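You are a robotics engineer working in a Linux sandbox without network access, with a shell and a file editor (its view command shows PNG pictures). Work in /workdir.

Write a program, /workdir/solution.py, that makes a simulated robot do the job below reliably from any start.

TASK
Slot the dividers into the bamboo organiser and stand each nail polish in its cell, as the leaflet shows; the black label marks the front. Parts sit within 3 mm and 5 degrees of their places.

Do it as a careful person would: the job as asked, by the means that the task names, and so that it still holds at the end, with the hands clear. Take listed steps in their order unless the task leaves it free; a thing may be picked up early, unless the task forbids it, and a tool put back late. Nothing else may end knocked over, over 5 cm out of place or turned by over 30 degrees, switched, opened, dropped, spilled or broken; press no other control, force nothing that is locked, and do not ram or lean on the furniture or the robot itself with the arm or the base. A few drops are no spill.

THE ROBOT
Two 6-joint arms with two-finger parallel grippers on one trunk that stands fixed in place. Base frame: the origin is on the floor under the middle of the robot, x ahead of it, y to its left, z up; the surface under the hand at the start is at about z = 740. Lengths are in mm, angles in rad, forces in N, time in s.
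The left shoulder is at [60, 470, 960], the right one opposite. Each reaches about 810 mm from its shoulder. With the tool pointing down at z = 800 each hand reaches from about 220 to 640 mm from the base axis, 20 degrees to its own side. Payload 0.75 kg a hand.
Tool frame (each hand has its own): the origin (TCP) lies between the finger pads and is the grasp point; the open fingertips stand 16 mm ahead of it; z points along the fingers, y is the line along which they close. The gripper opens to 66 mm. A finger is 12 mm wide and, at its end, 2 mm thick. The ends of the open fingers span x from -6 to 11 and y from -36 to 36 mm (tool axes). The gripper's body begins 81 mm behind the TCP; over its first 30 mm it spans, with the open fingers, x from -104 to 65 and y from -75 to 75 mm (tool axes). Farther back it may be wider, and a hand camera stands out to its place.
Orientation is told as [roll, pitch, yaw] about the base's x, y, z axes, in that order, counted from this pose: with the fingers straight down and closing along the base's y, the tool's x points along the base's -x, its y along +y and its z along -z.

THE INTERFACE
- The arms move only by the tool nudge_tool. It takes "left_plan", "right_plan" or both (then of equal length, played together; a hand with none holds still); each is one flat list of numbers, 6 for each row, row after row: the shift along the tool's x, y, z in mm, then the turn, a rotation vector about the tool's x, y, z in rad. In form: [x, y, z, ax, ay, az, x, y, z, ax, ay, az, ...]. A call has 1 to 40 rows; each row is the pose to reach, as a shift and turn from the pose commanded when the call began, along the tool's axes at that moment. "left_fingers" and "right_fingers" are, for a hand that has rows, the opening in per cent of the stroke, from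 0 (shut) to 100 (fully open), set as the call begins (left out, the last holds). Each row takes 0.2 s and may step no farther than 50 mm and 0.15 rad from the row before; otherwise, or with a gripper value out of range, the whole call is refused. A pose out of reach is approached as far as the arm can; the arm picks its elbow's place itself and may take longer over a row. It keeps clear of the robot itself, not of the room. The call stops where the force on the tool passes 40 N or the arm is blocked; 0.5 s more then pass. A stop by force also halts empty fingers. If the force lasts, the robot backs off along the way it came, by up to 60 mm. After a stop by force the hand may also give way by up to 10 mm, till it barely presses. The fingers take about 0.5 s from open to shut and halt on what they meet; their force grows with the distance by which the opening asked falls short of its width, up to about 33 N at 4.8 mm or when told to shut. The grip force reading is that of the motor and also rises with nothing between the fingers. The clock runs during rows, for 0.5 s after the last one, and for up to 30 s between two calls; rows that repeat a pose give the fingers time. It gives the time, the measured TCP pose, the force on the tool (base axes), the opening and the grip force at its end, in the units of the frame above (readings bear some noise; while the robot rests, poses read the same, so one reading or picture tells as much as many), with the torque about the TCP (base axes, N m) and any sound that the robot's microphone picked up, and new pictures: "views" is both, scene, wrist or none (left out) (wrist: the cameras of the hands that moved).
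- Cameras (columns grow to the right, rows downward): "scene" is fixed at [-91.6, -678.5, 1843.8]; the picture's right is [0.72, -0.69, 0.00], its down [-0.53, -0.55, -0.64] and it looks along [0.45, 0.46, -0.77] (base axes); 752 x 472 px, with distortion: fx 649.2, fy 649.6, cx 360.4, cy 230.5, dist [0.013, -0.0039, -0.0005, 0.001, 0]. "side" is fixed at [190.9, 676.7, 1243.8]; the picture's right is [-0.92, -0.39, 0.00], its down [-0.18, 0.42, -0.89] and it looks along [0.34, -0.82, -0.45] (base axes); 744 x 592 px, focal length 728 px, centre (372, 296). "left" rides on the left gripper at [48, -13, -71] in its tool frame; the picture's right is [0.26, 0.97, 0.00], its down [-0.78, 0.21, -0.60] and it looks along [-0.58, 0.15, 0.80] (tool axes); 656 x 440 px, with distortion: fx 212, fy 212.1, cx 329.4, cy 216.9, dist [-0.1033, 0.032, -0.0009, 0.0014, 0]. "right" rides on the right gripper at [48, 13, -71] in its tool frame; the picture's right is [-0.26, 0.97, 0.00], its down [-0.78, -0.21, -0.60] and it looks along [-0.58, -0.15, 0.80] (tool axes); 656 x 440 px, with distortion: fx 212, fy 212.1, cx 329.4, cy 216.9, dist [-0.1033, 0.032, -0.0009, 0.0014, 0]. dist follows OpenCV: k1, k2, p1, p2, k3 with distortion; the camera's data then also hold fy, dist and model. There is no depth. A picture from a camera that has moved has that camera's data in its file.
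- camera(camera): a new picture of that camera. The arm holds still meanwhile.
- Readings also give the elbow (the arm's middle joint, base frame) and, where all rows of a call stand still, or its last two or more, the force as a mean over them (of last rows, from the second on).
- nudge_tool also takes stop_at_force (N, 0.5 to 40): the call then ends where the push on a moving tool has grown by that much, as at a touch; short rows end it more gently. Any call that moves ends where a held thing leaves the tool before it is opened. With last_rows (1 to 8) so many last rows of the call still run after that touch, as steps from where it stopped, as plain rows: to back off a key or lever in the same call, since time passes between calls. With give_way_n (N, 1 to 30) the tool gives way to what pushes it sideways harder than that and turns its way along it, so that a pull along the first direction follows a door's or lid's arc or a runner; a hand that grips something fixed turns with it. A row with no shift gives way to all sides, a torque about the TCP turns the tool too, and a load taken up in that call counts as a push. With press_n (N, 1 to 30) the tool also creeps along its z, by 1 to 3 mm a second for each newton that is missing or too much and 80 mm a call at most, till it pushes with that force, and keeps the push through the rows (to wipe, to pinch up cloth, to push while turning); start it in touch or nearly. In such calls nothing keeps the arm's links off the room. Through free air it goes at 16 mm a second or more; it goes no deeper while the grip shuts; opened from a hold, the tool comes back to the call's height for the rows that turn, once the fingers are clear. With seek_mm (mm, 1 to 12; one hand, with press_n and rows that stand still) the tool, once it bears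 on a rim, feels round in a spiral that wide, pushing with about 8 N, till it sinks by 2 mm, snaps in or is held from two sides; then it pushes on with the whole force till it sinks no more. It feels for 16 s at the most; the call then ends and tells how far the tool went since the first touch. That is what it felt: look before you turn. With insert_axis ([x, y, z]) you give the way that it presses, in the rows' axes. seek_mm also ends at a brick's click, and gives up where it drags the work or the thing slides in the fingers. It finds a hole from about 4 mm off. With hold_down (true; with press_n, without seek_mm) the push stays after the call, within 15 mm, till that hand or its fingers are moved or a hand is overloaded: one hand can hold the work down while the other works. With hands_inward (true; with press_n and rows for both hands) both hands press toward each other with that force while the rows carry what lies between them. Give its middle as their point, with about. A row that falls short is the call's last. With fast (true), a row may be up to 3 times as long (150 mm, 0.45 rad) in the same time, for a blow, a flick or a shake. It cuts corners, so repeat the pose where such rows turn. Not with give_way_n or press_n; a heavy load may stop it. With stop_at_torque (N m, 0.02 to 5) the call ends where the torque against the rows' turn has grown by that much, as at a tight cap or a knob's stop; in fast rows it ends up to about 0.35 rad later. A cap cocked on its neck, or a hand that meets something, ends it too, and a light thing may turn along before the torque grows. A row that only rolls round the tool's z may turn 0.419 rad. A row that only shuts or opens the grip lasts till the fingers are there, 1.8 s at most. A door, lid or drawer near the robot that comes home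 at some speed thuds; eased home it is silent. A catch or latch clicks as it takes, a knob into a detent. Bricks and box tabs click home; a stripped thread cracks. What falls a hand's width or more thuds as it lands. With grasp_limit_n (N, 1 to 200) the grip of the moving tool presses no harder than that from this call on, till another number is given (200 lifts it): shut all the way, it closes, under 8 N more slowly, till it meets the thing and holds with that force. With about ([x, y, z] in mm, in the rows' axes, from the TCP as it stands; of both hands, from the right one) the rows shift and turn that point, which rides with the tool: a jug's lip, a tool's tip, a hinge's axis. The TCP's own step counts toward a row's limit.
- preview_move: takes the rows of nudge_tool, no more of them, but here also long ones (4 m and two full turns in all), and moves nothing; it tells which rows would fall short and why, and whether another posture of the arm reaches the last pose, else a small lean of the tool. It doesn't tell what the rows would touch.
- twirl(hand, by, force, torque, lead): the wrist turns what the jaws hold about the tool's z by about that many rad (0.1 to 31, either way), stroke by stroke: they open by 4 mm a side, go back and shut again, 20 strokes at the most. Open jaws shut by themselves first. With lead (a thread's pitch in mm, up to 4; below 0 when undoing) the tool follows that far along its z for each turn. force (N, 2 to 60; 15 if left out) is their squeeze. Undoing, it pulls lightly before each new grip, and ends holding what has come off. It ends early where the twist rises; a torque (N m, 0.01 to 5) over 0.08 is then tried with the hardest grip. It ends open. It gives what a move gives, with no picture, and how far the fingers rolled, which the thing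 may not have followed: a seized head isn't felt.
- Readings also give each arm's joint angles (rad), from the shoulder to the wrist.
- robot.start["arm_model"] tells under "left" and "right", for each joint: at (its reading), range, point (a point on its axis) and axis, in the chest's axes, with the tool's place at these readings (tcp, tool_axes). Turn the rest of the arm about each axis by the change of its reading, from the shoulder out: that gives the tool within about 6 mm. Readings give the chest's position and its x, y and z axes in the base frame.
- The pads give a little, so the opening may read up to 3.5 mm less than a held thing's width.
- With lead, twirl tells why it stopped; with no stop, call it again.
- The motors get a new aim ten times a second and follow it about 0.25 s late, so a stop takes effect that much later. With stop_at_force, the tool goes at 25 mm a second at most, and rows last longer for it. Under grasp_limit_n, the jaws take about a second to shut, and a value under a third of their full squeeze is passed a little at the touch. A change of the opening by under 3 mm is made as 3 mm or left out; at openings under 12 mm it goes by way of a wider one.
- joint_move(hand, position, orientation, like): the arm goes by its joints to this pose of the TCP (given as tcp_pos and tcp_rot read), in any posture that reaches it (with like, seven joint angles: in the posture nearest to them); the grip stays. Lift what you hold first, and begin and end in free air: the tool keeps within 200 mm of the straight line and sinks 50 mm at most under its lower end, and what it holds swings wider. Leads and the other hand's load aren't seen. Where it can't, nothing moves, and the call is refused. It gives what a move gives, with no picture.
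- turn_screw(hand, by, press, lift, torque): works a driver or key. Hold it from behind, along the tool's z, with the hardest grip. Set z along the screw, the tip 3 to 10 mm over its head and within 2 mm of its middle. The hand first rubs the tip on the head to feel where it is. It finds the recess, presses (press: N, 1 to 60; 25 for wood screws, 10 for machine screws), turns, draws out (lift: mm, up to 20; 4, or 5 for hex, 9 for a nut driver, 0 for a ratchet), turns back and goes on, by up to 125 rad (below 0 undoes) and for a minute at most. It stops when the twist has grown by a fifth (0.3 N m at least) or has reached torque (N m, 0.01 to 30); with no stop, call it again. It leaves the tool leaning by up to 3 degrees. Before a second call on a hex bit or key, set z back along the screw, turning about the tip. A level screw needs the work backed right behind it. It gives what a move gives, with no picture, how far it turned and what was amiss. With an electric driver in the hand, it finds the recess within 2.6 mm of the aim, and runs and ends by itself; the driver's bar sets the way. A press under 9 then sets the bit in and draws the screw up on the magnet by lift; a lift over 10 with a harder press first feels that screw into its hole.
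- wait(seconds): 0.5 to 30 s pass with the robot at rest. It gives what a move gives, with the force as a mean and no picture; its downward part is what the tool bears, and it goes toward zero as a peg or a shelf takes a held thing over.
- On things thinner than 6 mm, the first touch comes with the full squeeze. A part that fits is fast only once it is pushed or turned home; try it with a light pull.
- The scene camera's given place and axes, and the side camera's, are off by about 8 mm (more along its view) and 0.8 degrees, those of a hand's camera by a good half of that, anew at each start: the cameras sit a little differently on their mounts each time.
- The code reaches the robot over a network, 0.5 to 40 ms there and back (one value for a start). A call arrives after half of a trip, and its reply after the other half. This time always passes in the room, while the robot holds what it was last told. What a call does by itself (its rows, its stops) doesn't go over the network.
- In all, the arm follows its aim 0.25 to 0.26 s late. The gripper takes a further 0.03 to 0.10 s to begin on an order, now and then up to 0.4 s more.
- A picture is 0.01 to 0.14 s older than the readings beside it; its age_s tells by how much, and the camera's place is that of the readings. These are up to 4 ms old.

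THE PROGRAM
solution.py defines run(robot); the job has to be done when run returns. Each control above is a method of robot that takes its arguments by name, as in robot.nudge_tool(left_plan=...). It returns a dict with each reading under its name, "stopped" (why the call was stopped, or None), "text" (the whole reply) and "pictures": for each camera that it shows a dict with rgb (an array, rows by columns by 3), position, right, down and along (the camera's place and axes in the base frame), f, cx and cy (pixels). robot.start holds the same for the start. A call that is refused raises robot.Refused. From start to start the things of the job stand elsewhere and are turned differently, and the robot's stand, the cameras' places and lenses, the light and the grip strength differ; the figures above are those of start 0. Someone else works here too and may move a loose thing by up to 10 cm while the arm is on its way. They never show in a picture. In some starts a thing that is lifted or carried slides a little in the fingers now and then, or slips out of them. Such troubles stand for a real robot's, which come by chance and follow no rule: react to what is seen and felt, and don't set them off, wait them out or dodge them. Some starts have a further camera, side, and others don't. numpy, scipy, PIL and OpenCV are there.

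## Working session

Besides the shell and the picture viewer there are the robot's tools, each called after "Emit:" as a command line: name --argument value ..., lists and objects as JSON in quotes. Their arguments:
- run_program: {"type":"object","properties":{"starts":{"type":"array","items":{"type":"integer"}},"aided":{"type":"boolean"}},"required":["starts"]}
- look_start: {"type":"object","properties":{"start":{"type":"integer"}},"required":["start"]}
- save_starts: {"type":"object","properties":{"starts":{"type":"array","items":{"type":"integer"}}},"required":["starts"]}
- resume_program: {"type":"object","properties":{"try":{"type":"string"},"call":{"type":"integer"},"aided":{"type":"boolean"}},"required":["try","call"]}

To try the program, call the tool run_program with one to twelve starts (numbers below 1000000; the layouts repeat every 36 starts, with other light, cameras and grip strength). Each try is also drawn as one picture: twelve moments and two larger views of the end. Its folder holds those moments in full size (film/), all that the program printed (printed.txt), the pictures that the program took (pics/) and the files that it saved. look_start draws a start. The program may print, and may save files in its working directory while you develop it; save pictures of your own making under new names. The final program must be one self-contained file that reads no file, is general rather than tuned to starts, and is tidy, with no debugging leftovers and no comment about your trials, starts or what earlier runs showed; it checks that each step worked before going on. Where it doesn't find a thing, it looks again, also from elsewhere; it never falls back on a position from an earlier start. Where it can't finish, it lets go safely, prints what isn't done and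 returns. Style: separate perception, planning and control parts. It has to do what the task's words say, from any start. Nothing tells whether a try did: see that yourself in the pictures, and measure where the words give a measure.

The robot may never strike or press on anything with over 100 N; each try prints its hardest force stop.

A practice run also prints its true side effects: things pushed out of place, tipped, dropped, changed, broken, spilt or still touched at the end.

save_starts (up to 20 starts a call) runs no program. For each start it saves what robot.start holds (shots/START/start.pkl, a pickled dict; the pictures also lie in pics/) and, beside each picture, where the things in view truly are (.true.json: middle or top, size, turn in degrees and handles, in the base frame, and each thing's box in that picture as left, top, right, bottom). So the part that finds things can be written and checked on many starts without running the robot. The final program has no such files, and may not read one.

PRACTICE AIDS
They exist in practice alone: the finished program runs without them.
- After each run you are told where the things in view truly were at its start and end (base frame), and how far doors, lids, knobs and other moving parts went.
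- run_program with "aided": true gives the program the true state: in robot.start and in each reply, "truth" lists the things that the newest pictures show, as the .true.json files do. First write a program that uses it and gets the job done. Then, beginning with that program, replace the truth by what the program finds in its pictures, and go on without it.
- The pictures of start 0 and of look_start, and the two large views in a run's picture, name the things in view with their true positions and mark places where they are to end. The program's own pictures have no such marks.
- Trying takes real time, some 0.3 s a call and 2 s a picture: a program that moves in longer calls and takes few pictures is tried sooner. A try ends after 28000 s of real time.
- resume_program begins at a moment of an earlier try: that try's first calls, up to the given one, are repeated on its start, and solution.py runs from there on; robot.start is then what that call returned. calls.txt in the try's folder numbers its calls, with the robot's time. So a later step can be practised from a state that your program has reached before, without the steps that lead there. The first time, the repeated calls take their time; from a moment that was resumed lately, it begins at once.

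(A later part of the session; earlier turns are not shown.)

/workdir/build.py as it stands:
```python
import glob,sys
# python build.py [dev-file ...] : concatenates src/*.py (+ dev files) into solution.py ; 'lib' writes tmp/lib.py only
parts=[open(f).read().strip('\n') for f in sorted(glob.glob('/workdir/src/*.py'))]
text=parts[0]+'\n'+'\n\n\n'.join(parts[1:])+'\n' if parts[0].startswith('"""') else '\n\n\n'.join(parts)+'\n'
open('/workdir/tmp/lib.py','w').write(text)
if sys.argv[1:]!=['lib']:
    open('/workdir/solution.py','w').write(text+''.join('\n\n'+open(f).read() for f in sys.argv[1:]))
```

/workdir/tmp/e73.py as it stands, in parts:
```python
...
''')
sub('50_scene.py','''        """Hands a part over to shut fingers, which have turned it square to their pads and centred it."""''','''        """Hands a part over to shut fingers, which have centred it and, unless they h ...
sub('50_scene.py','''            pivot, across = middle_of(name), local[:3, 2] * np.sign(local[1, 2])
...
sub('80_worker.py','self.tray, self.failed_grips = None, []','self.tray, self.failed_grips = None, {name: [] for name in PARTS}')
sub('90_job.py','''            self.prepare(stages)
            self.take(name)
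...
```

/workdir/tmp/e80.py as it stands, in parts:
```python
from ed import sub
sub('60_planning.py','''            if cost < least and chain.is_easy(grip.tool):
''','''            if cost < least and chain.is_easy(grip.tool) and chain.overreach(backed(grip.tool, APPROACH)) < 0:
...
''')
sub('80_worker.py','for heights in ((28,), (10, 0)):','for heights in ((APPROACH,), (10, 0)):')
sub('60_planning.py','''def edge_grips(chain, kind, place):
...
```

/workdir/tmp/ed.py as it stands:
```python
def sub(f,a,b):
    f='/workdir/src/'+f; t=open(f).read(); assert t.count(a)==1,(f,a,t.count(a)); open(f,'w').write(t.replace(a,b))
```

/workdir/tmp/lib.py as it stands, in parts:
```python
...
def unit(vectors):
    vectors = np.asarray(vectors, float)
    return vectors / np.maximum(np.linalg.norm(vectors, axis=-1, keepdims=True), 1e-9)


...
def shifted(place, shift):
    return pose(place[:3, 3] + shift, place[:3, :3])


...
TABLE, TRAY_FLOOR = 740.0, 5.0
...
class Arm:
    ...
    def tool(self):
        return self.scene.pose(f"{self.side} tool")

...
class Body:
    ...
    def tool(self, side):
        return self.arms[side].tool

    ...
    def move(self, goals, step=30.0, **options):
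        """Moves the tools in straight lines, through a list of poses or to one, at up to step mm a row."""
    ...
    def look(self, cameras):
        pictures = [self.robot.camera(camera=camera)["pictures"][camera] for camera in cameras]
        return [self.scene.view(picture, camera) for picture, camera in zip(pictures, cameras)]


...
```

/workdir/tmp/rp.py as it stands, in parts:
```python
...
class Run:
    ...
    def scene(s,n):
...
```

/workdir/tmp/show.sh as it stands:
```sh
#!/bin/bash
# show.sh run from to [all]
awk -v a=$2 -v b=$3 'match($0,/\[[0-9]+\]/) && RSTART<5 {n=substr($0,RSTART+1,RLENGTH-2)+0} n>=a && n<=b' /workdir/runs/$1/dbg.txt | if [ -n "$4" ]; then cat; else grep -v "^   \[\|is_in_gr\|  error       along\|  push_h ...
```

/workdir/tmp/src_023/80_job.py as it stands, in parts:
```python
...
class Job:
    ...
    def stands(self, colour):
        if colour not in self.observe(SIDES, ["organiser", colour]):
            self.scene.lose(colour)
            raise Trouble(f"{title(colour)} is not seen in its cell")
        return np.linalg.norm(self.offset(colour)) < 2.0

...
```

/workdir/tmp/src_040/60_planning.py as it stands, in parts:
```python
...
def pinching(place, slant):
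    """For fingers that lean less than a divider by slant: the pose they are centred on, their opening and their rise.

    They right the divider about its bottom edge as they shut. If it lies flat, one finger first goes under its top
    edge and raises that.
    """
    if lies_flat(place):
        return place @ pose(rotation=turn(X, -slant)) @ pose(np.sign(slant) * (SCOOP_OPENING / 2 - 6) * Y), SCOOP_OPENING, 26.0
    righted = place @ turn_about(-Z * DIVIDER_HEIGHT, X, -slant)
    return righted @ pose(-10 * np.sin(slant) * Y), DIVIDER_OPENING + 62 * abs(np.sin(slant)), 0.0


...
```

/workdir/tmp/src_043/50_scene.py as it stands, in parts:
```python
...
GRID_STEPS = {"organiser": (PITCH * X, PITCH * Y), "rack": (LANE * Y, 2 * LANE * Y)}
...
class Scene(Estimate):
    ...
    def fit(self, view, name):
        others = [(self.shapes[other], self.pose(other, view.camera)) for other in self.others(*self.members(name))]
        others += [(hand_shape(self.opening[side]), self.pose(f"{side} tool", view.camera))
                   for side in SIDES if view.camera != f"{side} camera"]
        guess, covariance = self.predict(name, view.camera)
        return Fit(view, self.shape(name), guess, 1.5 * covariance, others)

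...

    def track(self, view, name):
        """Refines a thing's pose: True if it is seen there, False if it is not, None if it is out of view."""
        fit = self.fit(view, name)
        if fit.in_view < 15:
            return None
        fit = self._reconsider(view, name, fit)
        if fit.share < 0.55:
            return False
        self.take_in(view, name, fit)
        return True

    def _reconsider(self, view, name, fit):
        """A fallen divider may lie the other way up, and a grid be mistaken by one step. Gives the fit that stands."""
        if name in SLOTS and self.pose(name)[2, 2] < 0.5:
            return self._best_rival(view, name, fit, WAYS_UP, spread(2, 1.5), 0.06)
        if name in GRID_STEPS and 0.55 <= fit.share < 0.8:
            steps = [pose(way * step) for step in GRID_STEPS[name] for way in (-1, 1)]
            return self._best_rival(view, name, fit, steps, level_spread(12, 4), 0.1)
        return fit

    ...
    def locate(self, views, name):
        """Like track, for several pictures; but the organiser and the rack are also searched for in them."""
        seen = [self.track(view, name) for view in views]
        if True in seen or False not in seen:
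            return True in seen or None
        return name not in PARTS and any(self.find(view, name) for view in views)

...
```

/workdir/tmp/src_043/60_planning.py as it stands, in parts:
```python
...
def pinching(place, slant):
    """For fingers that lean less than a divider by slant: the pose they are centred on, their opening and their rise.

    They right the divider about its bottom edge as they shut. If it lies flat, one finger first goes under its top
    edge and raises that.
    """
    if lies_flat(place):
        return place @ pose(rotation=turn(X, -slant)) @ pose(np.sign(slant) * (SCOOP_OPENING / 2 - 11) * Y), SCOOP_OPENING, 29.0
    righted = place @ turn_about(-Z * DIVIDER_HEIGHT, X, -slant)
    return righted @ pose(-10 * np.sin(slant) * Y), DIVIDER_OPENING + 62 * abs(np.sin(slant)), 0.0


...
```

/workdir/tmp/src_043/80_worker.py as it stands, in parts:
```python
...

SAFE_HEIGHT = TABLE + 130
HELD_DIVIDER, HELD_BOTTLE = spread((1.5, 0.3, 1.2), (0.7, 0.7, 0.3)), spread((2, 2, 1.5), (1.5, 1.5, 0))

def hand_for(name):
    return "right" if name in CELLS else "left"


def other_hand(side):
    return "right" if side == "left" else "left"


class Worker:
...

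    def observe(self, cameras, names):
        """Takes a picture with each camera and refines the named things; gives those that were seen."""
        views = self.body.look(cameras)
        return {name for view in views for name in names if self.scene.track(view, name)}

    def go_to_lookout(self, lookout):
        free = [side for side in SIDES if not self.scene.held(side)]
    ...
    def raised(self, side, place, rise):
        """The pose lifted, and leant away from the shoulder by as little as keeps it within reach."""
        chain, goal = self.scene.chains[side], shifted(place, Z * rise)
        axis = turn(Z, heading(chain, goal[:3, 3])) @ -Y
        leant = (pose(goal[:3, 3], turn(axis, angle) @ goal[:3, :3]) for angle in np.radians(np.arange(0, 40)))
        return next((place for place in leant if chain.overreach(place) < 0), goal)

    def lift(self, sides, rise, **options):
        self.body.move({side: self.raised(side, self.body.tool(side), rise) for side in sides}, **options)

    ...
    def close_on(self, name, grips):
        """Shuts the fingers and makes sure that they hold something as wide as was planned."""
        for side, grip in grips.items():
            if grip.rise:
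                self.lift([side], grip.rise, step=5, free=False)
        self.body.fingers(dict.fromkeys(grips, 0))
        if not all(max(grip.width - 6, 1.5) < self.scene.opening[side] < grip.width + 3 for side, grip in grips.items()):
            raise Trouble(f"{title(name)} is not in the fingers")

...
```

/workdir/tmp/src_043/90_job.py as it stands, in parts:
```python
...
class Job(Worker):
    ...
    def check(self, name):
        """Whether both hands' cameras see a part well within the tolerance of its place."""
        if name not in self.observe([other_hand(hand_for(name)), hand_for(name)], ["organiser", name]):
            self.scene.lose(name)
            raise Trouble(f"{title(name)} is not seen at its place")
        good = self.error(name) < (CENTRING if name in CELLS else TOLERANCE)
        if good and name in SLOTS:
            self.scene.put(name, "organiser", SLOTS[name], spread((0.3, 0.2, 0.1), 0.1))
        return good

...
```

View /workdir/tmp/a.png

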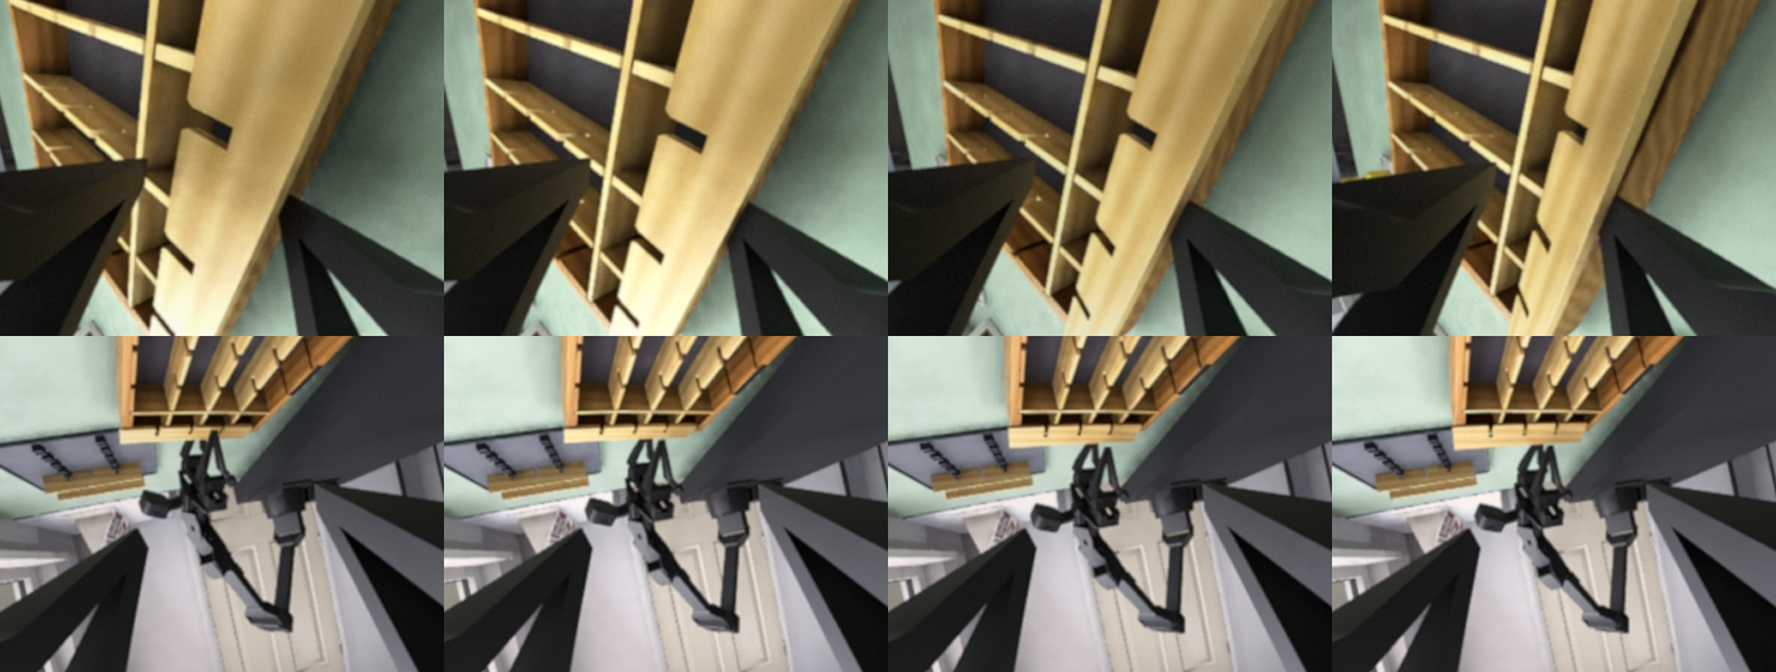

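```bash
cd /workdir/tmp && cat > e81.py <<'E'
from ed import sub
sub('80_worker.py','''            if grip.rise:
                self.lift([side], grip.rise, step=5, free=False)
''','''            if grip.rise:
                under = shifted(self.body.tool(side), SCOOP_ADVANCE * unit(grip.tool[:3, 1] * grip.tool[2, 1] * (1, 1, 0)))
                self.body.move({side: [under, self.raised(side, under, grip.rise)]}, step=5, free=False)
''')
sub('80_worker.py','''SAFE_HEIGHT = TABLE + 130
''','''SAFE_HEIGHT, SCOOP_ADVANCE = TABLE + 130, 6.0
''')
sub('60_planning.py','SCOOP_OPENING, 29.0','SCOOP_OPENING, 26.0')
sub('80_worker.py','''    def observe(self, cameras, names):
        """Takes a picture with each camera and refines the named things; gives those that were seen."""
        views = self.body.look(cameras)
        return {name for view in views for name in names if self.scene.track(view, name)}

''','')
sub('90_job.py','''        if name not in self.observe([other_hand(hand_for(name)), hand_for(name)], ["organiser", name]):
''','''        views = self.body.look([other_hand(hand_for(name)), hand_for(name)])
        self.scene.locate(views, "organiser")
        if not self.scene.locate(views, name):
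''')
sub('50_scene.py','''    def track(self, view, name):
''','''    def track(self, view, name, confirmed=False):
''')
sub('50_scene.py','''        fit = self._reconsider(view, name, fit)
        if fit.share < 0.55:
''','''        fit = self._reconsider(view, name, fit, confirmed)
        if fit.share < 0.55:
''')
sub('50_scene.py','''    def _reconsider(self, view, name, fit):
        """A fallen divider may lie the other way up, and a grid be mistaken by one step. Gives the fit that stands."""
''','''    def _reconsider(self, view, name, fit, confirmed=False):
        """A fallen divider may lie the other way up, and an unconfirmed grid be one step off. Gives the fit that stands."""
''')
sub('50_scene.py','if name in GRID_STEPS and 0.55 <= fit.share < 0.8:','if name in GRID_STEPS and 0.55 <= fit.share < 0.8 and not confirmed:')
sub('50_scene.py','''        """Like track, for several pictures; but the organiser and the rack are also searched for in them."""
        seen = [self.track(view, name) for view in views]
''','''        """Like track, for several pictures, the widest first; but the organiser and the rack are also searched for."""
        seen = []
        for view in views:
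            seen.append(self.track(view, name, True in seen))
''')
E
python e81.py && cd .. && python build.py lib && python tmp/lint.py && echo '{"slip":[52,65,3.0],"only":["divider 1","divider 2","divider 3","divider 4","divider 5","divider 6","divider 7"]}' > dev/opts.json && python build.py dev/hooks.py
```

```text
unused def run
unused arg effect place
2436 lines; longer than 120/130/140: [69, 0, 0]
```

Emit:
run_program --starts '[178,181,192,193,194,195]' --aided true

```text
start 178: the program ran to its end; ended at 1277 s after 621 calls; force stops 0; side effects: none; picture: runs/045_start178/film.png
truly, at the start (base frame, mm): long divider middle [566.0, 346.0, 765.0], turned 1.0 degrees; long divider middle [566.0, 280.0, 765.0], turned 1.0 degrees; long divider middle [567.0, 214.0, 765.0], turned 1.0 degrees; short divider middle [565.0, 379.0, 765.0], turned 1.0 degrees; short divider middle [566.0, 313.0, 765.0], turned 1.0 degrees; short divider middle [567.0, 247.0, 765.0], turned 1.0 degrees; short divider middle [567.0, 181.0, 765.0], turned 1.0 degrees; nail polish bottle middle [592.0, -337.0, 784.0], turned -90.0 degrees; nail polish bottle middle [528.0, -263.0, 784.0], turned -90.0 degrees; nail polish bottle middle [464.0, -337.0, 784.0], turned -90.0 degrees; nail polish bottle middle [656.0, -263.0, 784.0], turned -90.0 degrees; nail polish bottle middle [464.0, -263.0, 784.0], turned -90.0 degrees; nail polish bottle middle [528.0, -337.0, 784.0], turned -90.0 degrees; nail polish bottle middle [592.0, -263.0, 784.0], turned -90.0 degrees; divider tray middle [566.0, 280.0, 749.0], turned -89.0 degrees; bamboo organiser middle [540.0, -40.0, 763.0], turned -90.0 degrees
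truly, at the end (base frame, mm): long divider middle [486.0, -41.0, 766.0], turned -90.0 degrees; long divider middle [537.0, -41.0, 766.0], turned -89.0 degrees; long divider middle [588.0, -40.0, 766.0], turned -90.0 degrees; short divider middle [538.0, -117.0, 766.0], turned 0.0 degrees; short divider middle [536.0, -66.0, 766.0], turned -180.0 degrees; short divider middle [536.0, -15.0, 766.0], turned -180.0 degrees; short divider middle [536.0, 36.0, 766.0], turned 0.0 degrees; nail polish bottle middle [592.0, -337.0, 784.0], turned -90.0 degrees; nail polish bottle middle [528.0, -263.0, 784.0], turned -90.0 degrees; nail polish bottle middle [464.0, -337.0, 784.0], turned -90.0 degrees; nail polish bottle middle [656.0, -263.0, 784.0], turned -90.0 degrees; nail polish bottle middle [464.0, -263.0, 784.0], turned -90.0 degrees; nail polish bottle middle [528.0, -337.0, 784.0], turned -90.0 degrees; nail polish bottle middle [592.0, -263.0, 784.0], turned -90.0 degrees; white tray middle [560.0, -300.0, 745.0], turned -90.0 degrees; divider tray middle [566.0, 281.0, 749.0], turned -89.0 degrees
calls 621 looks 211 real 1425 cpu 166

start 181: the program ran to its end; ended at 1229 s after 612 calls; force stops 0; side effects: none; picture: runs/045_start181/film.png
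truly, at the start (base frame, mm): long divider middle [606.0, 297.0, 765.0], turned -3.0 degrees; long divider middle [603.0, 231.0, 765.0], turned -3.0 degrees; long divider middle [600.0, 165.0, 765.0], turned -3.0 degrees; short divider middle [608.0, 330.0, 765.0], turned -3.0 degrees; short divider middle [605.0, 264.0, 765.0], turned -3.0 degrees; short divider middle [601.0, 198.0, 765.0], turned -3.0 degrees; short divider middle [598.0, 133.0, 765.0], turned -3.0 degrees; nail polish bottle middle [642.0, -387.0, 784.0], turned -90.0 degrees; nail polish bottle middle [578.0, -313.0, 784.0], turned -90.0 degrees; nail polish bottle middle [514.0, -387.0, 784.0], turned -90.0 degrees; nail polish bottle middle [706.0, -313.0, 784.0], turned -90.0 degrees; nail polish bottle middle [514.0, -313.0, 784.0], turned -90.0 degrees; nail polish bottle middle [578.0, -387.0, 784.0], turned -90.0 degrees; nail polish bottle middle [642.0, -313.0, 784.0], turned -90.0 degrees
truly, at the end (base frame, mm): long divider middle [537.0, -88.0, 766.0], turned -90.0 degrees; long divider middle [588.0, -88.0, 766.0], turned -90.0 degrees; long divider middle [639.0, -88.0, 766.0], turned -90.0 degrees; short divider middle [588.0, -165.0, 766.0], turned -180.0 degrees; short divider middle [587.0, -113.0, 766.0], turned 0.0 degrees; short divider middle [588.0, -62.0, 766.0], turned -180.0 degrees; short divider middle [588.0, -11.0, 766.0], turned 0.0 degrees; nail polish bottle middle [642.0, -387.0, 784.0], turned -90.0 degrees; nail polish bottle middle [578.0, -313.0, 784.0], turned -90.0 degrees; nail polish bottle middle [514.0, -387.0, 784.0], turned -90.0 degrees; nail polish bottle middle [706.0, -313.0, 784.0], turned -90.0 degrees; nail polish bottle middle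 [514.0, -313.0, 784.0], turned -90.0 degrees; nail polish bottle middle [578.0, -387.0, 784.0], turned -90.0 degrees; nail polish bottle middle [642.0, -313.0, 784.0], turned -90.0 degrees; white tray middle [610.0, -350.0, 745.0], turned -90.0 degrees; divider tray middle [602.0, 232.0, 749.0], turned -93.0 degrees
calls 612 looks 206 real 1396 cpu 182

start 192: the program ran to its end; ended at 1555 s after 744 calls; force stops 5, the hardest at 47 N; side effects: none; picture: runs/045_start192/film.png
truly, at the start (base frame, mm): long divider middle [547.0, 325.0, 765.0], turned 4.0 degrees; long divider middle [552.0, 260.0, 765.0], turned 4.0 degrees; long divider middle [557.0, 194.0, 765.0], turned 4.0 degrees; short divider middle [544.0, 358.0, 765.0], turned 4.0 degrees; short divider middle [549.0, 293.0, 765.0], turned 4.0 degrees; short divider middle [555.0, 227.0, 765.0], turned 4.0 degrees; short divider middle [560.0, 161.0, 765.0], turned 4.0 degrees; nail polish bottle middle [592.0, -337.0, 784.0], turned -90.0 degrees; nail polish bottle middle [528.0, -263.0, 784.0], turned -90.0 degrees; nail polish bottle middle [464.0, -337.0, 784.0], turned -90.0 degrees; nail polish bottle middle [656.0, -263.0, 784.0], turned -90.0 degrees; nail polish bottle middle [464.0, -263.0, 784.0], turned -90.0 degrees; nail polish bottle middle [528.0, -337.0, 784.0], turned -90.0 degrees; nail polish bottle middle [592.0, -263.0, 784.0], turned -90.0 degrees; bamboo organiser middle [540.0, -40.0, 763.0], turned -90.0 degrees; divider tray middle [552.0, 260.0, 749.0], turned -86.0 degrees
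truly, at the end (base frame, mm): long divider middle [264.0, -24.0, 766.0], turned -99.0 degrees; long divider middle [314.0, -32.0, 766.0], turned 81.0 degrees; long divider middle [365.0, -40.0, 766.0], turned -99.0 degrees; short divider middle [547.0, 360.0, 765.0], turned 4.0 degrees; short divider middle [372.0, 119.0, 742.0], turned 172.0 degrees; short divider middle [318.0, -7.0, 766.0], turned -9.0 degrees; short divider middle [326.0, 43.0, 766.0], turned 171.0 degrees; nail polish bottle middle [592.0, -337.0, 784.0], turned -90.0 degrees; nail polish bottle middle [528.0, -263.0, 784.0], turned -90.0 degrees; nail polish bottle middle [464.0, -337.0, 784.0], turned -90.0 degrees; nail polish bottle middle [656.0, -263.0, 784.0], turned -90.0 degrees; nail polish bottle middle [464.0, -263.0, 784.0], turned -90.0 degrees; nail polish bottle middle [528.0, -337.0, 784.0], turned -90.0 degrees; nail polish bottle middle [592.0, -263.0, 784.0], turned -90.0 degrees; white tray middle [560.0, -300.0, 745.0], turned -90.0 degrees; divider tray middle [552.0, 262.0, 749.0], turned -86.0 degrees
Stopped: short divider 5 is not in the fingers. Not in place: short divider 5, short divider 7, the red bottle
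calls 744 looks 257 real 1644 cpu 224

start 193: the program ran to its end; ended at 1102 s after 558 calls; force stops 0; side effects: none; picture: runs/045_start193/film.png
truly, at the start (base frame, mm): long divider middle [602.0, 319.0, 765.0], turned 1.0 degrees; long divider middle [603.0, 253.0, 765.0], turned 1.0 degrees; long divider middle [604.0, 187.0, 765.0], turned 1.0 degrees; short divider middle [602.0, 352.0, 765.0], turned 1.0 degrees; short divider middle [603.0, 286.0, 765.0], turned 1.0 degrees; short divider middle [603.0, 220.0, 765.0], turned 1.0 degrees; short divider middle [604.0, 154.0, 765.0], turned 1.0 degrees; nail polish bottle middle [642.0, -337.0, 784.0], turned -90.0 degrees; nail polish bottle middle [578.0, -263.0, 784.0], turned -90.0 degrees; nail polish bottle middle [514.0, -337.0, 784.0], turned -90.0 degrees; nail polish bottle middle [706.0, -263.0, 784.0], turned -90.0 degrees; nail polish bottle middle [514.0, -263.0, 784.0], turned -90.0 degrees; nail polish bottle middle [578.0, -337.0, 784.0], turned -90.0 degrees; nail polish bottle middle [642.0, -263.0, 784.0], turned -90.0 degrees; divider tray middle [603.0, 253.0, 749.0], turned -89.0 degrees; bamboo organiser middle [590.0, -40.0, 763.0], turned -90.0 degrees
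truly, at the end (base frame, mm): long divider middle [537.0, -43.0, 766.0], turned -90.0 degrees; long divider middle [588.0, -43.0, 766.0], turned -90.0 degrees; long divider middle [639.0, -43.0, 766.0], turned -90.0 degrees; short divider middle [588.0, -119.0, 766.0], turned 0.0 degrees; short divider middle [588.0, -68.0, 766.0], turned 0.0 degrees; short divider middle [588.0, -17.0, 766.0], turned 180.0 degrees; short divider middle [588.0, 34.0, 766.0], turned 0.0 degrees; nail polish bottle middle [642.0, -337.0, 784.0], turned -90.0 degrees; nail polish bottle middle [578.0, -263.0, 784.0], turned -90.0 degrees; nail polish bottle middle [514.0, -337.0, 784.0], turned -90.0 degrees; nail polish bottle middle [706.0, -263.0, 784.0], turned -90.0 degrees; nail polish bottle middle [514.0, -263.0, 784.0], turned -90.0 degrees; nail polish bottle middle [578.0, -337.0, 784.0], turned -90.0 degrees; nail polish bottle middle [642.0, -263.0, 784.0], turned -90.0 degrees; white tray middle [610.0, -300.0, 745.0], turned -90.0 degrees; divider tray middle [603.0, 255.0, 749.0], turned -90.0 degrees
calls 558 looks 188 real 1225 cpu 120

start 194: the program ran to its end; ended at 1027 s after 524 calls; force stops 0; side effects: none; picture: runs/045_start194/film.png
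truly, at the start (base frame, mm): long divider middle [565.0, 321.0, 765.0], turned 0.0 degrees; long divider middle [565.0, 255.0, 765.0], turned 0.0 degrees; long divider middle [565.0, 189.0, 765.0], turned 0.0 degrees; short divider middle [565.0, 354.0, 765.0], turned 0.0 degrees; short divider middle [565.0, 288.0, 765.0], turned 0.0 degrees; short divider middle [565.0, 222.0, 765.0], turned 0.0 degrees; short divider middle [565.0, 156.0, 765.0], turned 0.0 degrees; nail polish bottle middle [592.0, -337.0, 784.0], turned -90.0 degrees; nail polish bottle middle [528.0, -263.0, 784.0], turned -90.0 degrees; nail polish bottle middle [464.0, -337.0, 784.0], turned -90.0 degrees; nail polish bottle middle [656.0, -263.0, 784.0], turned -90.0 degrees; nail polish bottle middle [464.0, -263.0, 784.0], turned -90.0 degrees; nail polish bottle middle [528.0, -337.0, 784.0], turned -90.0 degrees; nail polish bottle middle [592.0, -263.0, 784.0], turned -90.0 degrees; divider tray middle [565.0, 255.0, 749.0], turned -90.0 degrees
truly, at the end (base frame, mm): long divider middle [486.0, -38.0, 766.0], turned -90.0 degrees; long divider middle [537.0, -38.0, 766.0], turned -90.0 degrees; long divider middle [588.0, -39.0, 766.0], turned 90.0 degrees; short divider middle [537.0, -115.0, 766.0], turned 0.0 degrees; short divider middle [537.0, -63.0, 766.0], turned 0.0 degrees; short divider middle [537.0, -12.0, 766.0], turned 0.0 degrees; short divider middle [538.0, 39.0, 766.0], turned 0.0 degrees; nail polish bottle middle [592.0, -337.0, 784.0], turned -90.0 degrees; nail polish bottle middle [528.0, -263.0, 784.0], turned -90.0 degrees; nail polish bottle middle [464.0, -337.0, 784.0], turned -90.0 degrees; nail polish bottle middle [656.0, -263.0, 784.0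], turned -90.0 degrees; nail polish bottle middle [464.0, -263.0, 784.0], turned -90.0 degrees; nail polish bottle middle [528.0, -337.0, 784.0], turned -90.0 degrees; nail polish bottle middle [592.0, -263.0, 784.0], turned -90.0 degrees; white tray middle [560.0, -300.0, 745.0], turned -90.0 degrees; divider tray middle [565.0, 254.0, 749.0], turned -90.0 degrees
calls 524 looks 180 real 1137 cpu 106

start 195: the program ran to its end; ended at 1294 s after 615 calls; force stops 0; side effects: none; picture: runs/045_start195/film.png
truly, at the start (base frame, mm): long divider middle [611.0, 375.0, 765.0], turned 0.0 degrees; long divider middle [611.0, 309.0, 765.0], turned 0.0 degrees; long divider middle [611.0, 243.0, 765.0], turned 0.0 degrees; short divider middle [612.0, 408.0, 765.0], turned 0.0 degrees; short divider middle [611.0, 342.0, 765.0], turned 0.0 degrees; short divider middle [611.0, 276.0, 765.0], turned 0.0 degrees; short divider middle [611.0, 210.0, 765.0], turned 0.0 degrees; nail polish bottle middle [642.0, -287.0, 784.0], turned -90.0 degrees; nail polish bottle middle [578.0, -213.0, 784.0], turned -90.0 degrees; nail polish bottle middle [514.0, -287.0, 784.0], turned -90.0 degrees; nail polish bottle middle [706.0, -213.0, 784.0], turned -90.0 degrees; nail polish bottle middle [514.0, -213.0, 784.0], turned -90.0 degrees; nail polish bottle middle [578.0, -287.0, 784.0], turned -90.0 degrees; nail polish bottle middle [642.0, -213.0, 784.0], turned -90.0 degrees; divider tray middle [611.0, 309.0, 749.0], turned -90.0 degrees; bamboo organiser middle [590.0, 10.0, 763.0], turned -90.0 degrees
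truly, at the end (base frame, mm): long divider middle [536.0, 12.0, 766.0], turned -91.0 degrees; long divider middle [587.0, 12.0, 766.0], turned -90.0 degrees; long divider middle [638.0, 11.0, 766.0], turned -90.0 degrees; short divider middle [587.0, -65.0, 766.0], turned 180.0 degrees; short divider middle [587.0, -14.0, 766.0], turned 0.0 degrees; short divider middle [588.0, 37.0, 766.0], turned 179.0 degrees; short divider middle [588.0, 88.0, 766.0], turned 0.0 degrees; nail polish bottle middle [642.0, -287.0, 784.0], turned -90.0 degrees; nail polish bottle middle [578.0, -213.0, 784.0], turned -90.0 degrees; nail polish bottle middle [514.0, -287.0, 784.0], turned -90.0 degrees; nail polish bottle middle [706.0, -213.0, 784.0], turned -90.0 degrees; nail polish bottle middle [514.0, -213.0, 784.0], turned -90.0 degrees; nail polish bottle middle [578.0, -287.0, 784.0], turned -90.0 degrees; nail polish bottle middle [642.0, -213.0, 784.0], turned -90.0 degrees; divider tray middle [612.0, 306.0, 749.0], turned -89.0 degrees; white tray middle [610.0, -250.0, 745.0], turned -90.0 degrees
calls 615 looks 209 real 1391 cpu 162
```

```bash
cd /workdir && python build.py; python tmp/ev.py 045; cp -r src tmp/src_045
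```

```text
== 045_start178
[33] d2: 59°F118c <65 anew> 0°F3c HOME
[102] d4: 61°E-128c12 <135 anew> 90°F-0c9 HOME
[176] d6: 0°F-3c4 HOME
[231] d1: 92°E-92c <263 anew> 90°F-25c8 <283 anew> 0°F-22c HOME
[319] d3: 88°E22c2 <352 anew> 90°F-25c9 94°F-25c4 <365 N> 94°F-97c41 <395 anew> 0°F-22c HOME
[435] d5: 86°E-22c <468 anew> 90°F25c8 94°F25c <481 N> 94°F-96c21 <511 anew> 0°F-22c HOME
[551] d7: 0°F18c HOME
== 045_start181
[36] d2: 59°E-128c19 <67 reach> <74 reach> <81 reach> <88 reach> <95 reach> <102 reach> <109 reach> <116 reach> <131 anew> 90°F0c8 HOME
[172] d4: 60°E-121c <203 anew> 90°F0c8 94°F0c HOME
[248] d6: 59°F118c8 <281 anew> 0°F3c HOME
[317] d1: 0°F-22c HOME
[372] d3: 88°E25c <405 anew> 90°F-25c9 <430 anew> 0°F-22c HOME
[466] d5: 0°F-22c9 HOME
[513] d7: 89°E22c <545 anew> 90°F-25c10 <562 anew> 0°F-18c HOME
== 045_start192
[33] d2: 59°E-121c <65 anew> 90°F-0c10 <85 anew> 0°F3c HOME
[121] d4: 90°E125c <154 anew> 90°F0c8 94°F0c HOME
[199] d6: 44°F-119c18 <230 anew> 0°F3c <239 SLIP> 90°E-3c <271 anew> 90°F0c10 94°F0c6 HOME
[313] d1: 104°E29c <346 anew> 90°F-25c8 94°F-25c <357 N> 91°F-96c18 <387 anew> 0°F-22c HOME
[427] d3: 91°E-29c13 <458 anew> 90°F25c10 <479 anew> 0°F-22c HOME
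[515] d5: 88°E22c <548 anew> 90°F-25c9 94°F-25c1 <559 N> 92°E92c17 <594 anew> 90°F25c8 <598 moved> 90°E76c2266 <616 FORCE> 89°E-76c2368 <636 FORCE> 90°E-76c2447 <656 FORCE> 89°E-76c2479 <677 FORCE> 90°E-96c2560 <698 FORCE> 90°E-99c11 <720 N> 89°E-99c15 <741 N> STOPPED
== 045_start193
[33] d2: 59°E-118c12 <65 anew> 90°F28c8 <85 anew> 0°F3c HOME
[121] d4: 0°F3c12 HOME
[173] d6: 0°F3c7 HOME
[222] d1: 0°F-22c HOME
[275] d3: 89°E25c <308 anew> 90°F28c9 HOME
[349] d5: 88°E22c <374 SLIP> 90°E22c <404 anew> 90°F26c8 <424 anew> 0°F-22c HOME
[460] d7: 106°E-29c <492 anew> 90°F26c9 <508 anew> 0°F-17c HOME
== 045_start194
[33] d2: 59°F-121c41 <65 anew> 0°F3c HOME
[102] d4: 59°E-118c <134 anew> 90°F0c8 HOME
[177] d6: 44°F-118c5 <208 anew> 0°F3c HOME
[245] d1: 8°F-22c HOME
[298] d3: 91°E-22c6 <329 anew> 90°F-25c9 <349 anew> 0°F-22c HOME
[385] d5: 90°E-29c15 <417 anew> 90°F25c9 HOME
[457] d7: 0°F-17c HOME
== 045_start195
[36] d2: 0°F3c9 HOME
[83] d4: 31°F-118c9 <114 anew> 0°F3c HOME
[151] d6: 63°F-118c <184 anew> 0°F3c HOME
[221] d1: 0°F-22c4 HOME
[268] d3: 88°E73c <300 anew> 90°F-26c9 94°F-26c <313 N> 92°F-96c15 <346 anew> 0°F-22c HOME
[382] d5: 89°E-96c452 <405 N> 89°E-96c686 <426 N> 89°E96c688 <447 N> 89°E-77c542 <476 anew> 90°F26c8 HOME
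[516] d7: 88°E22c <548 anew> 90°F-26c7 <565 anew> 0°F-17c HOME
```

```bash
cd /workdir && python - <<'E'
import cv2,numpy as np
ims=[]
for t in ('0','r0','r1','r2','r3','r4','w0','w1'):
    im=cv2.imread('runs/044_start186/s_%s.png'%t); a=im[140:250,335:445]
    a=cv2.resize(a,None,fx=3.6,fy=3.6,interpolation=cv2.INTER_CUBIC); a=(255*(a/255.)**0.6).astype(np.uint8); cv2.putText(a,t,(5,20),0,0.7,(0,0,255),2); ims.append(a)
cv2.imwrite('tmp/a.png',np.vstack([np.hstack(ims[:4]),np.hstack(ims[4:])]))
E
bash tmp/show.sh 045_start192 540 620 all | cut -c1-200
```

```text
[540] t=1102 hover divider 5
[540] t=1102 set_down left
      rest [370. 110. 790.] z-axis [0.19 0.98 0.  ] x-axis [ 0.98 -0.19  0.01]
   [543] right: orgr 0.85/599 s-1.0 
   [544] left : orgr 0.96/849 s-1.0 
   [543] right: rack 0.86/103 s-1.0 
   [544] left : rack 0.00/0 s-1.0 
   [543] right: div5 0.90/77 s-1.0 div5 0.84/76 s-1.0 div5 0.76/80 s-1.0 | div5 true-est [-1.8  1.8 -1.1] tilt 91
   [544] left : div5 0.89/234 s-1.0 div5 0.89/234 s-1.0 div5 0.61/240 s-1.0 | div5 true-est [-0.4  1.3 -0.5] tilt 91
[548] TROUBLE short divider 5 cannot be brought to its place as it is held
      is_in_grooves along 12.9 side [134.8 134.9] up [2.2 2.1] F [-2.6, 2.3, -7.5]
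[548] t=1123 take divider 5
      grip divider 5 [370. 110. 790.] z-axis [0.19 0.98 0.  ] x-axis [ 0.98 -0.19  0.01] open 52 width 5 crowd 9 held [-25.  -4. -18.] tilt 0
   [551] left : orgr 0.94/763 s-1.0 div5 0.86/233 s-1.0 div5 0.88/233 s-1.0 div5 0.66/236 s-1.0 | div5 true-est [ 0.7 -2.4 -1.5] tilt 90
      grip divider 5 [371. 113. 790.] z-axis [ 0.2   0.98 -0.07] x-axis [ 0.98 -0.2  -0.  ] open 52 width 5 crowd 1 held [-25.  -2. -18.] tilt 0
   [553] left : orgr 0.93/742 s-1.0 div5 0.85/233 s-1.0 div5 0.85/234 s-1.0 div5 0.68/239 s-1.0 | div5 true-est [ 0.8 -2.3 -1.3] tilt 90
   [555] left : orgr 0.93/756 s-1.0 div5 0.84/248 s-1.0 div5 0.83/248 s-1.0 div5 0.63/255 s-1.0 | div5 true-est [ 0.9 -2.1 -1.1] tilt 90
[559] TROUBLE short divider 5 is not in the fingers
[561] t=1152 seek divider 5
   [563] left : orgr 0.72/727 s-1.0 orgr 0.48/832 s-1.0 orgr 0.47/655 s-1.0 orgr 0.51/517 s-1.0 orgr 0.33/922 s-1.0 rack 0.95/168 s-1.0 div5 0.23/75 s-1.0 div5 0.00/ 
   [565] left : orgr 0.67/690 s-1.0 orgr 0.31/889 s-1.0 orgr 0.44/631 s-1.0 orgr 0.58/448 s-1.0 orgr 0.39/938 s-1.0 rack 0.86/113 s-1.0 div5 0.20/100 s-1.0 div5 0.43 
   [567] left : orgr 0.72/708 s-1.0 orgr 0.39/915 s-1.0 orgr 0.43/673 s-1.0 orgr 0.61/476 s-1.0 orgr 0.34/855 s-1.0 rack 0.93/148 s-1.0 div5 0.09/96 s-1.0 div5 0.09/ 
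      suspect 4 [356.  62. 792.] z-axis [-0.16 -0.87 -0.46] x-axis [-0.99  0.13  0.09]
   [569] left : orgr 0.76/767 s-1.0 orgr 0.50/850 s-1.0 orgr 0.49/717 s-1.0 orgr 0.58/590 s-1.0 orgr 0.76/768 s-1.0 rack 0.93/184 s-1.0 div5 0.22/77 s-1.0 div5 0.13/ | di
   [571] left : orgr 0.91/549 s-1.0 rack 0.85/112 s-1.0 div5 0.85/113 s-1.0 div5 0.88/114 s-1.0 div5 0.71/114 s-1.0 | div5 true-est [ 1.1 -0.6 -0.5] tilt 90
   [573] left : orgr 0.93/591 s-1.0 rack 0.94/143 s-1.0 div5 0.89/119 s-1.0 div5 0.90/120 s-1.0 div5 0.72/120 s-1.0 | div5 true-est [ 1.2 -0.6 -0.6] tilt 90
      is_in_grooves along 16.3 side [ 94.4 105.1] up [3.7 3.1] F [-0.8, 0.4, -7.5]
[573] t=1180 take divider 5
      grip divider 5 [364.  73. 790.] z-axis [ 0.14  0.99 -0.04] x-axis [-0.99  0.14 -0.01] open 56 width 40 crowd 17 held [ 92.  13. -20.] tilt 130
   [575] left : orgr 0.93/1087 s-1.0 div5 0.85/172 s-1.0 div5 0.87/172 s-1.0 div5 0.64/173 s-1.0 | div5 true-est [ 1.1 -0.4 -0.5] tilt 90
   [577] left : orgr 0.87/966 s-1.0 div5 0.84/192 s-1.0 div5 0.85/192 s-1.0 div5 0.63/193 s-1.0 | div5 true-est [ 1.1 -0.3 -0.5] tilt 90
[581] t=1199 hover divider 5
[581] t=1199 set_down left
      rest [370. 109. 790.] z-axis [0.2  0.98 0.  ] x-axis [-0.98  0.2  -0.01]
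   [583] right: orgr 0.86/607 s-1.0 
   [584] left : orgr 0.87/777 s-1.0 
   [583] right: rack 0.84/103 s-1.0 
   [584] left : rack 0.00/0 s-1.0 
   [583] right: div5 0.60/119 s-1.0 div5 0.70/96 s-1.0 div5 0.65/97 s-1.0 | div5 true-est [ 7.1 -1.3 32.7] tilt 88
   [584] left : div5 0.12/167 s-1.0 div5 0.15/170 s-1.0 div5 0.15/167 s-1.0 | div5 true-est [ 7.1 -1.3 32.7] tilt 88
      rest [370. 109. 790.] z-axis [0.2  0.98 0.  ] x-axis [-0.98  0.2  -0.01]
   [586] right: orgr 0.85/575 s-1.0 
   [587] left : orgr 0.86/876 s-1.0 
   [586] right: rack 0.83/103 s-1.0 
   [587] left : rack 0.00/0 s-1.0 
   [586] right: div5 0.34/104 s-1.0 div5 0.02/106 s-1.0 div5 0.03/105 s-1.0 | div5 true-est [ 8.2 10.8 30.6] tilt 111
   [587] left : div5 0.25/177 s-1.0 div5 0.21/164 s-1.0 div5 0.22/162 s-1.0 | div5 true-est [ 8.2 10.8 30.6] tilt 111
   [586] right: div5 0.56/115 s-1.0 div5 0.02/106 s-1.0 div5 0.03/105 s-1.0 | div5 true-est [-14.3 -31.4 -21.7] tilt 0
   [587] left : div5 0.08/155 s-1.0 div5 0.22/160 s-1.0 div5 0.20/159 s-1.0 | div5 true-est [-14.3 -31.4 -21.7] tilt 0
      rest [370. 109. 790.] z-axis [0.2  0.98 0.  ] x-axis [-0.98  0.2  -0.01]
   [589] right: orgr 0.81/581 s-1.0 
   [590] left : orgr 0.87/810 s-1.0 
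   [589] right: rack 0.87/103 s-1.0 
   [590] left : rack 0.00/0 s-1.0 
   [589] right: div5 0.33/115 s-1.0 div5 0.02/106 s-1.0 div5 0.03/105 s-1.0 | div5 true-est [15.1 28.  74.6] tilt 111
   [590] left : div5 0.20/166 s-1.0 div5 0.21/150 s-1.0 div5 0.20/152 s-1.0 | div5 true-est [15.1 28.  74.6] tilt 111
   [589] right: div5 0.50/116 s-1.0 div5 0.02/106 s-1.0 div5 0.03/105 s-1.0 | div5 true-est [15.1 28.  74.6] tilt 111
   [590] left : div5 0.25/169 s-1.0 div5 0.21/150 s-1.0 div5 0.20/152 s-1.0 | div5 true-est [15.1 28.  74.6] tilt 111
   [589] right: div5 0.47/127 s-1.0 div5 0.02/106 s-1.0 div5 0.03/105 s-1.0 | div5 true-est [15.1 28.  74.6] tilt 111
   [590] left : div5 0.26/168 s-1.0 div5 0.21/150 s-1.0 div5 0.20/152 s-1.0 | div5 true-est [15.1 28.  74.6] tilt 111
[593] !! nudge_tool None ['heard: thud']
[594] TROUBLE short divider 5 cannot be brought to its place as it is held
      is_in_grooves along 12.7 side [135.5 135.5] up [2.5 2.5] F [-0.4, -0.3, -9.2]
[594] t=1222 take divider 5
      grip divider 5 [370. 109. 790.] z-axis [0.2  0.98 0.  ] x-axis [-0.98  0.2  -0.01] open 52 width 5 crowd 8 held [ 25.   4. -18.] tilt 0
   [596] left : orgr 0.94/767 s-1.0 div5 0.61/210 s-1.0 div5 0.52/218 s-1.0 div5 0.47/217 s-1.0 | div5 true-est [-12.7 -41.7 -22.2] tilt 0
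   [598] left : orgr 0.90/808 s-1.0 div5 0.52/248 s-1.0 div5 0.63/232 s-1.0 div5 0.58/248 s-1.0 | div5 true-est [-12.7 -41.7 -22.2] tilt 0
[598] TROUBLE short divider 5 is not where it was
[599] t=1231 seek divider 5
   [601] left : orgr 0.93/724 s-1.0 rack 0.93/126 s-1.0 div5 0.20/74 s-1.0 div5 1.00/21 s-1.0 
   [603] left : orgr 0.91/715 s-1.0 rack 0.79/112 s-1.0 rack 0.81/113 s-1.0 rack 0.80/113 s-1.0 rack 0.17/66 s-1.0 rack 0.11/115 s-1.0 div5 0.17/98 s-1.0 div5 0.26/2 
   [605] left : orgr 0.93/748 s-1.0 rack 0.85/156 s-1.0 div5 0.08/97 s-1.0 div5 0.09/32 s-1.0 
      suspect 1 [383. 135. 744.] z-axis [0.2  0.98 0.01] x-axis [ 0.98 -0.2   0.02]
   [607] left : orgr 0.93/582 s-1.0 rack 0.95/116 s-1.0 div5 0.15/60 s-1.0 div5 1.00/17 s-1.0 div5 0.95/128 s-1.0 | div5 true-est [ 1.2 -0.7 -0.9] tilt 90
   [609] left : orgr 0.89/627 s-1.0 rack 0.88/112 s-1.0 div5 0.93/122 s-1.0 div5 0.94/121 s-1.0 div5 0.75/122 s-1.0 | div5 true-est [ 1.3 -0.7 -1. ] tilt 90
   [611] left : orgr 0.95/577 s-1.0 rack 0.91/143 s-1.0 div5 0.92/128 s-1.0 div5 0.91/128 s-1.0 div5 0.71/128 s-1.0 | div5 true-est [ 1.2 -0.6 -0.9] tilt 90
      is_in_grooves along 19.8 side [164.5 163.2] up [-43.6 -42.6] F [1.3, -3.6, -5.3]
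[611] t=1257 take divider 5
      grip divider 5 [383. 135. 745.] z-axis [0.2  0.98 0.  ] x-axis [ 0.98 -0.2   0.01] open 56 width 40 crowd 2266 held [ 76. -14. -20.] tilt 12
   [613] left : div5 0.93/181 s-1.0 div5 0.94/181 s-1.0 div5 0.75/182 s-1.0 | div5 true-est [ 1.3 -0.6 -1. ] tilt 90
   [615] left : div5 0.94/185 s-1.0 div5 0.92/185 s-1.0 div5 0.75/186 s-1.0 | div5 true-est [ 1.3 -0.6 -0.9] tilt 90
[616] TROUBLE stopped in row 8 (left hand): the force on the tool passed its limit at 40 N (the readings are from after the stop); the commanded pose is now the measured 
[618] t=1275 seek divider 5
```

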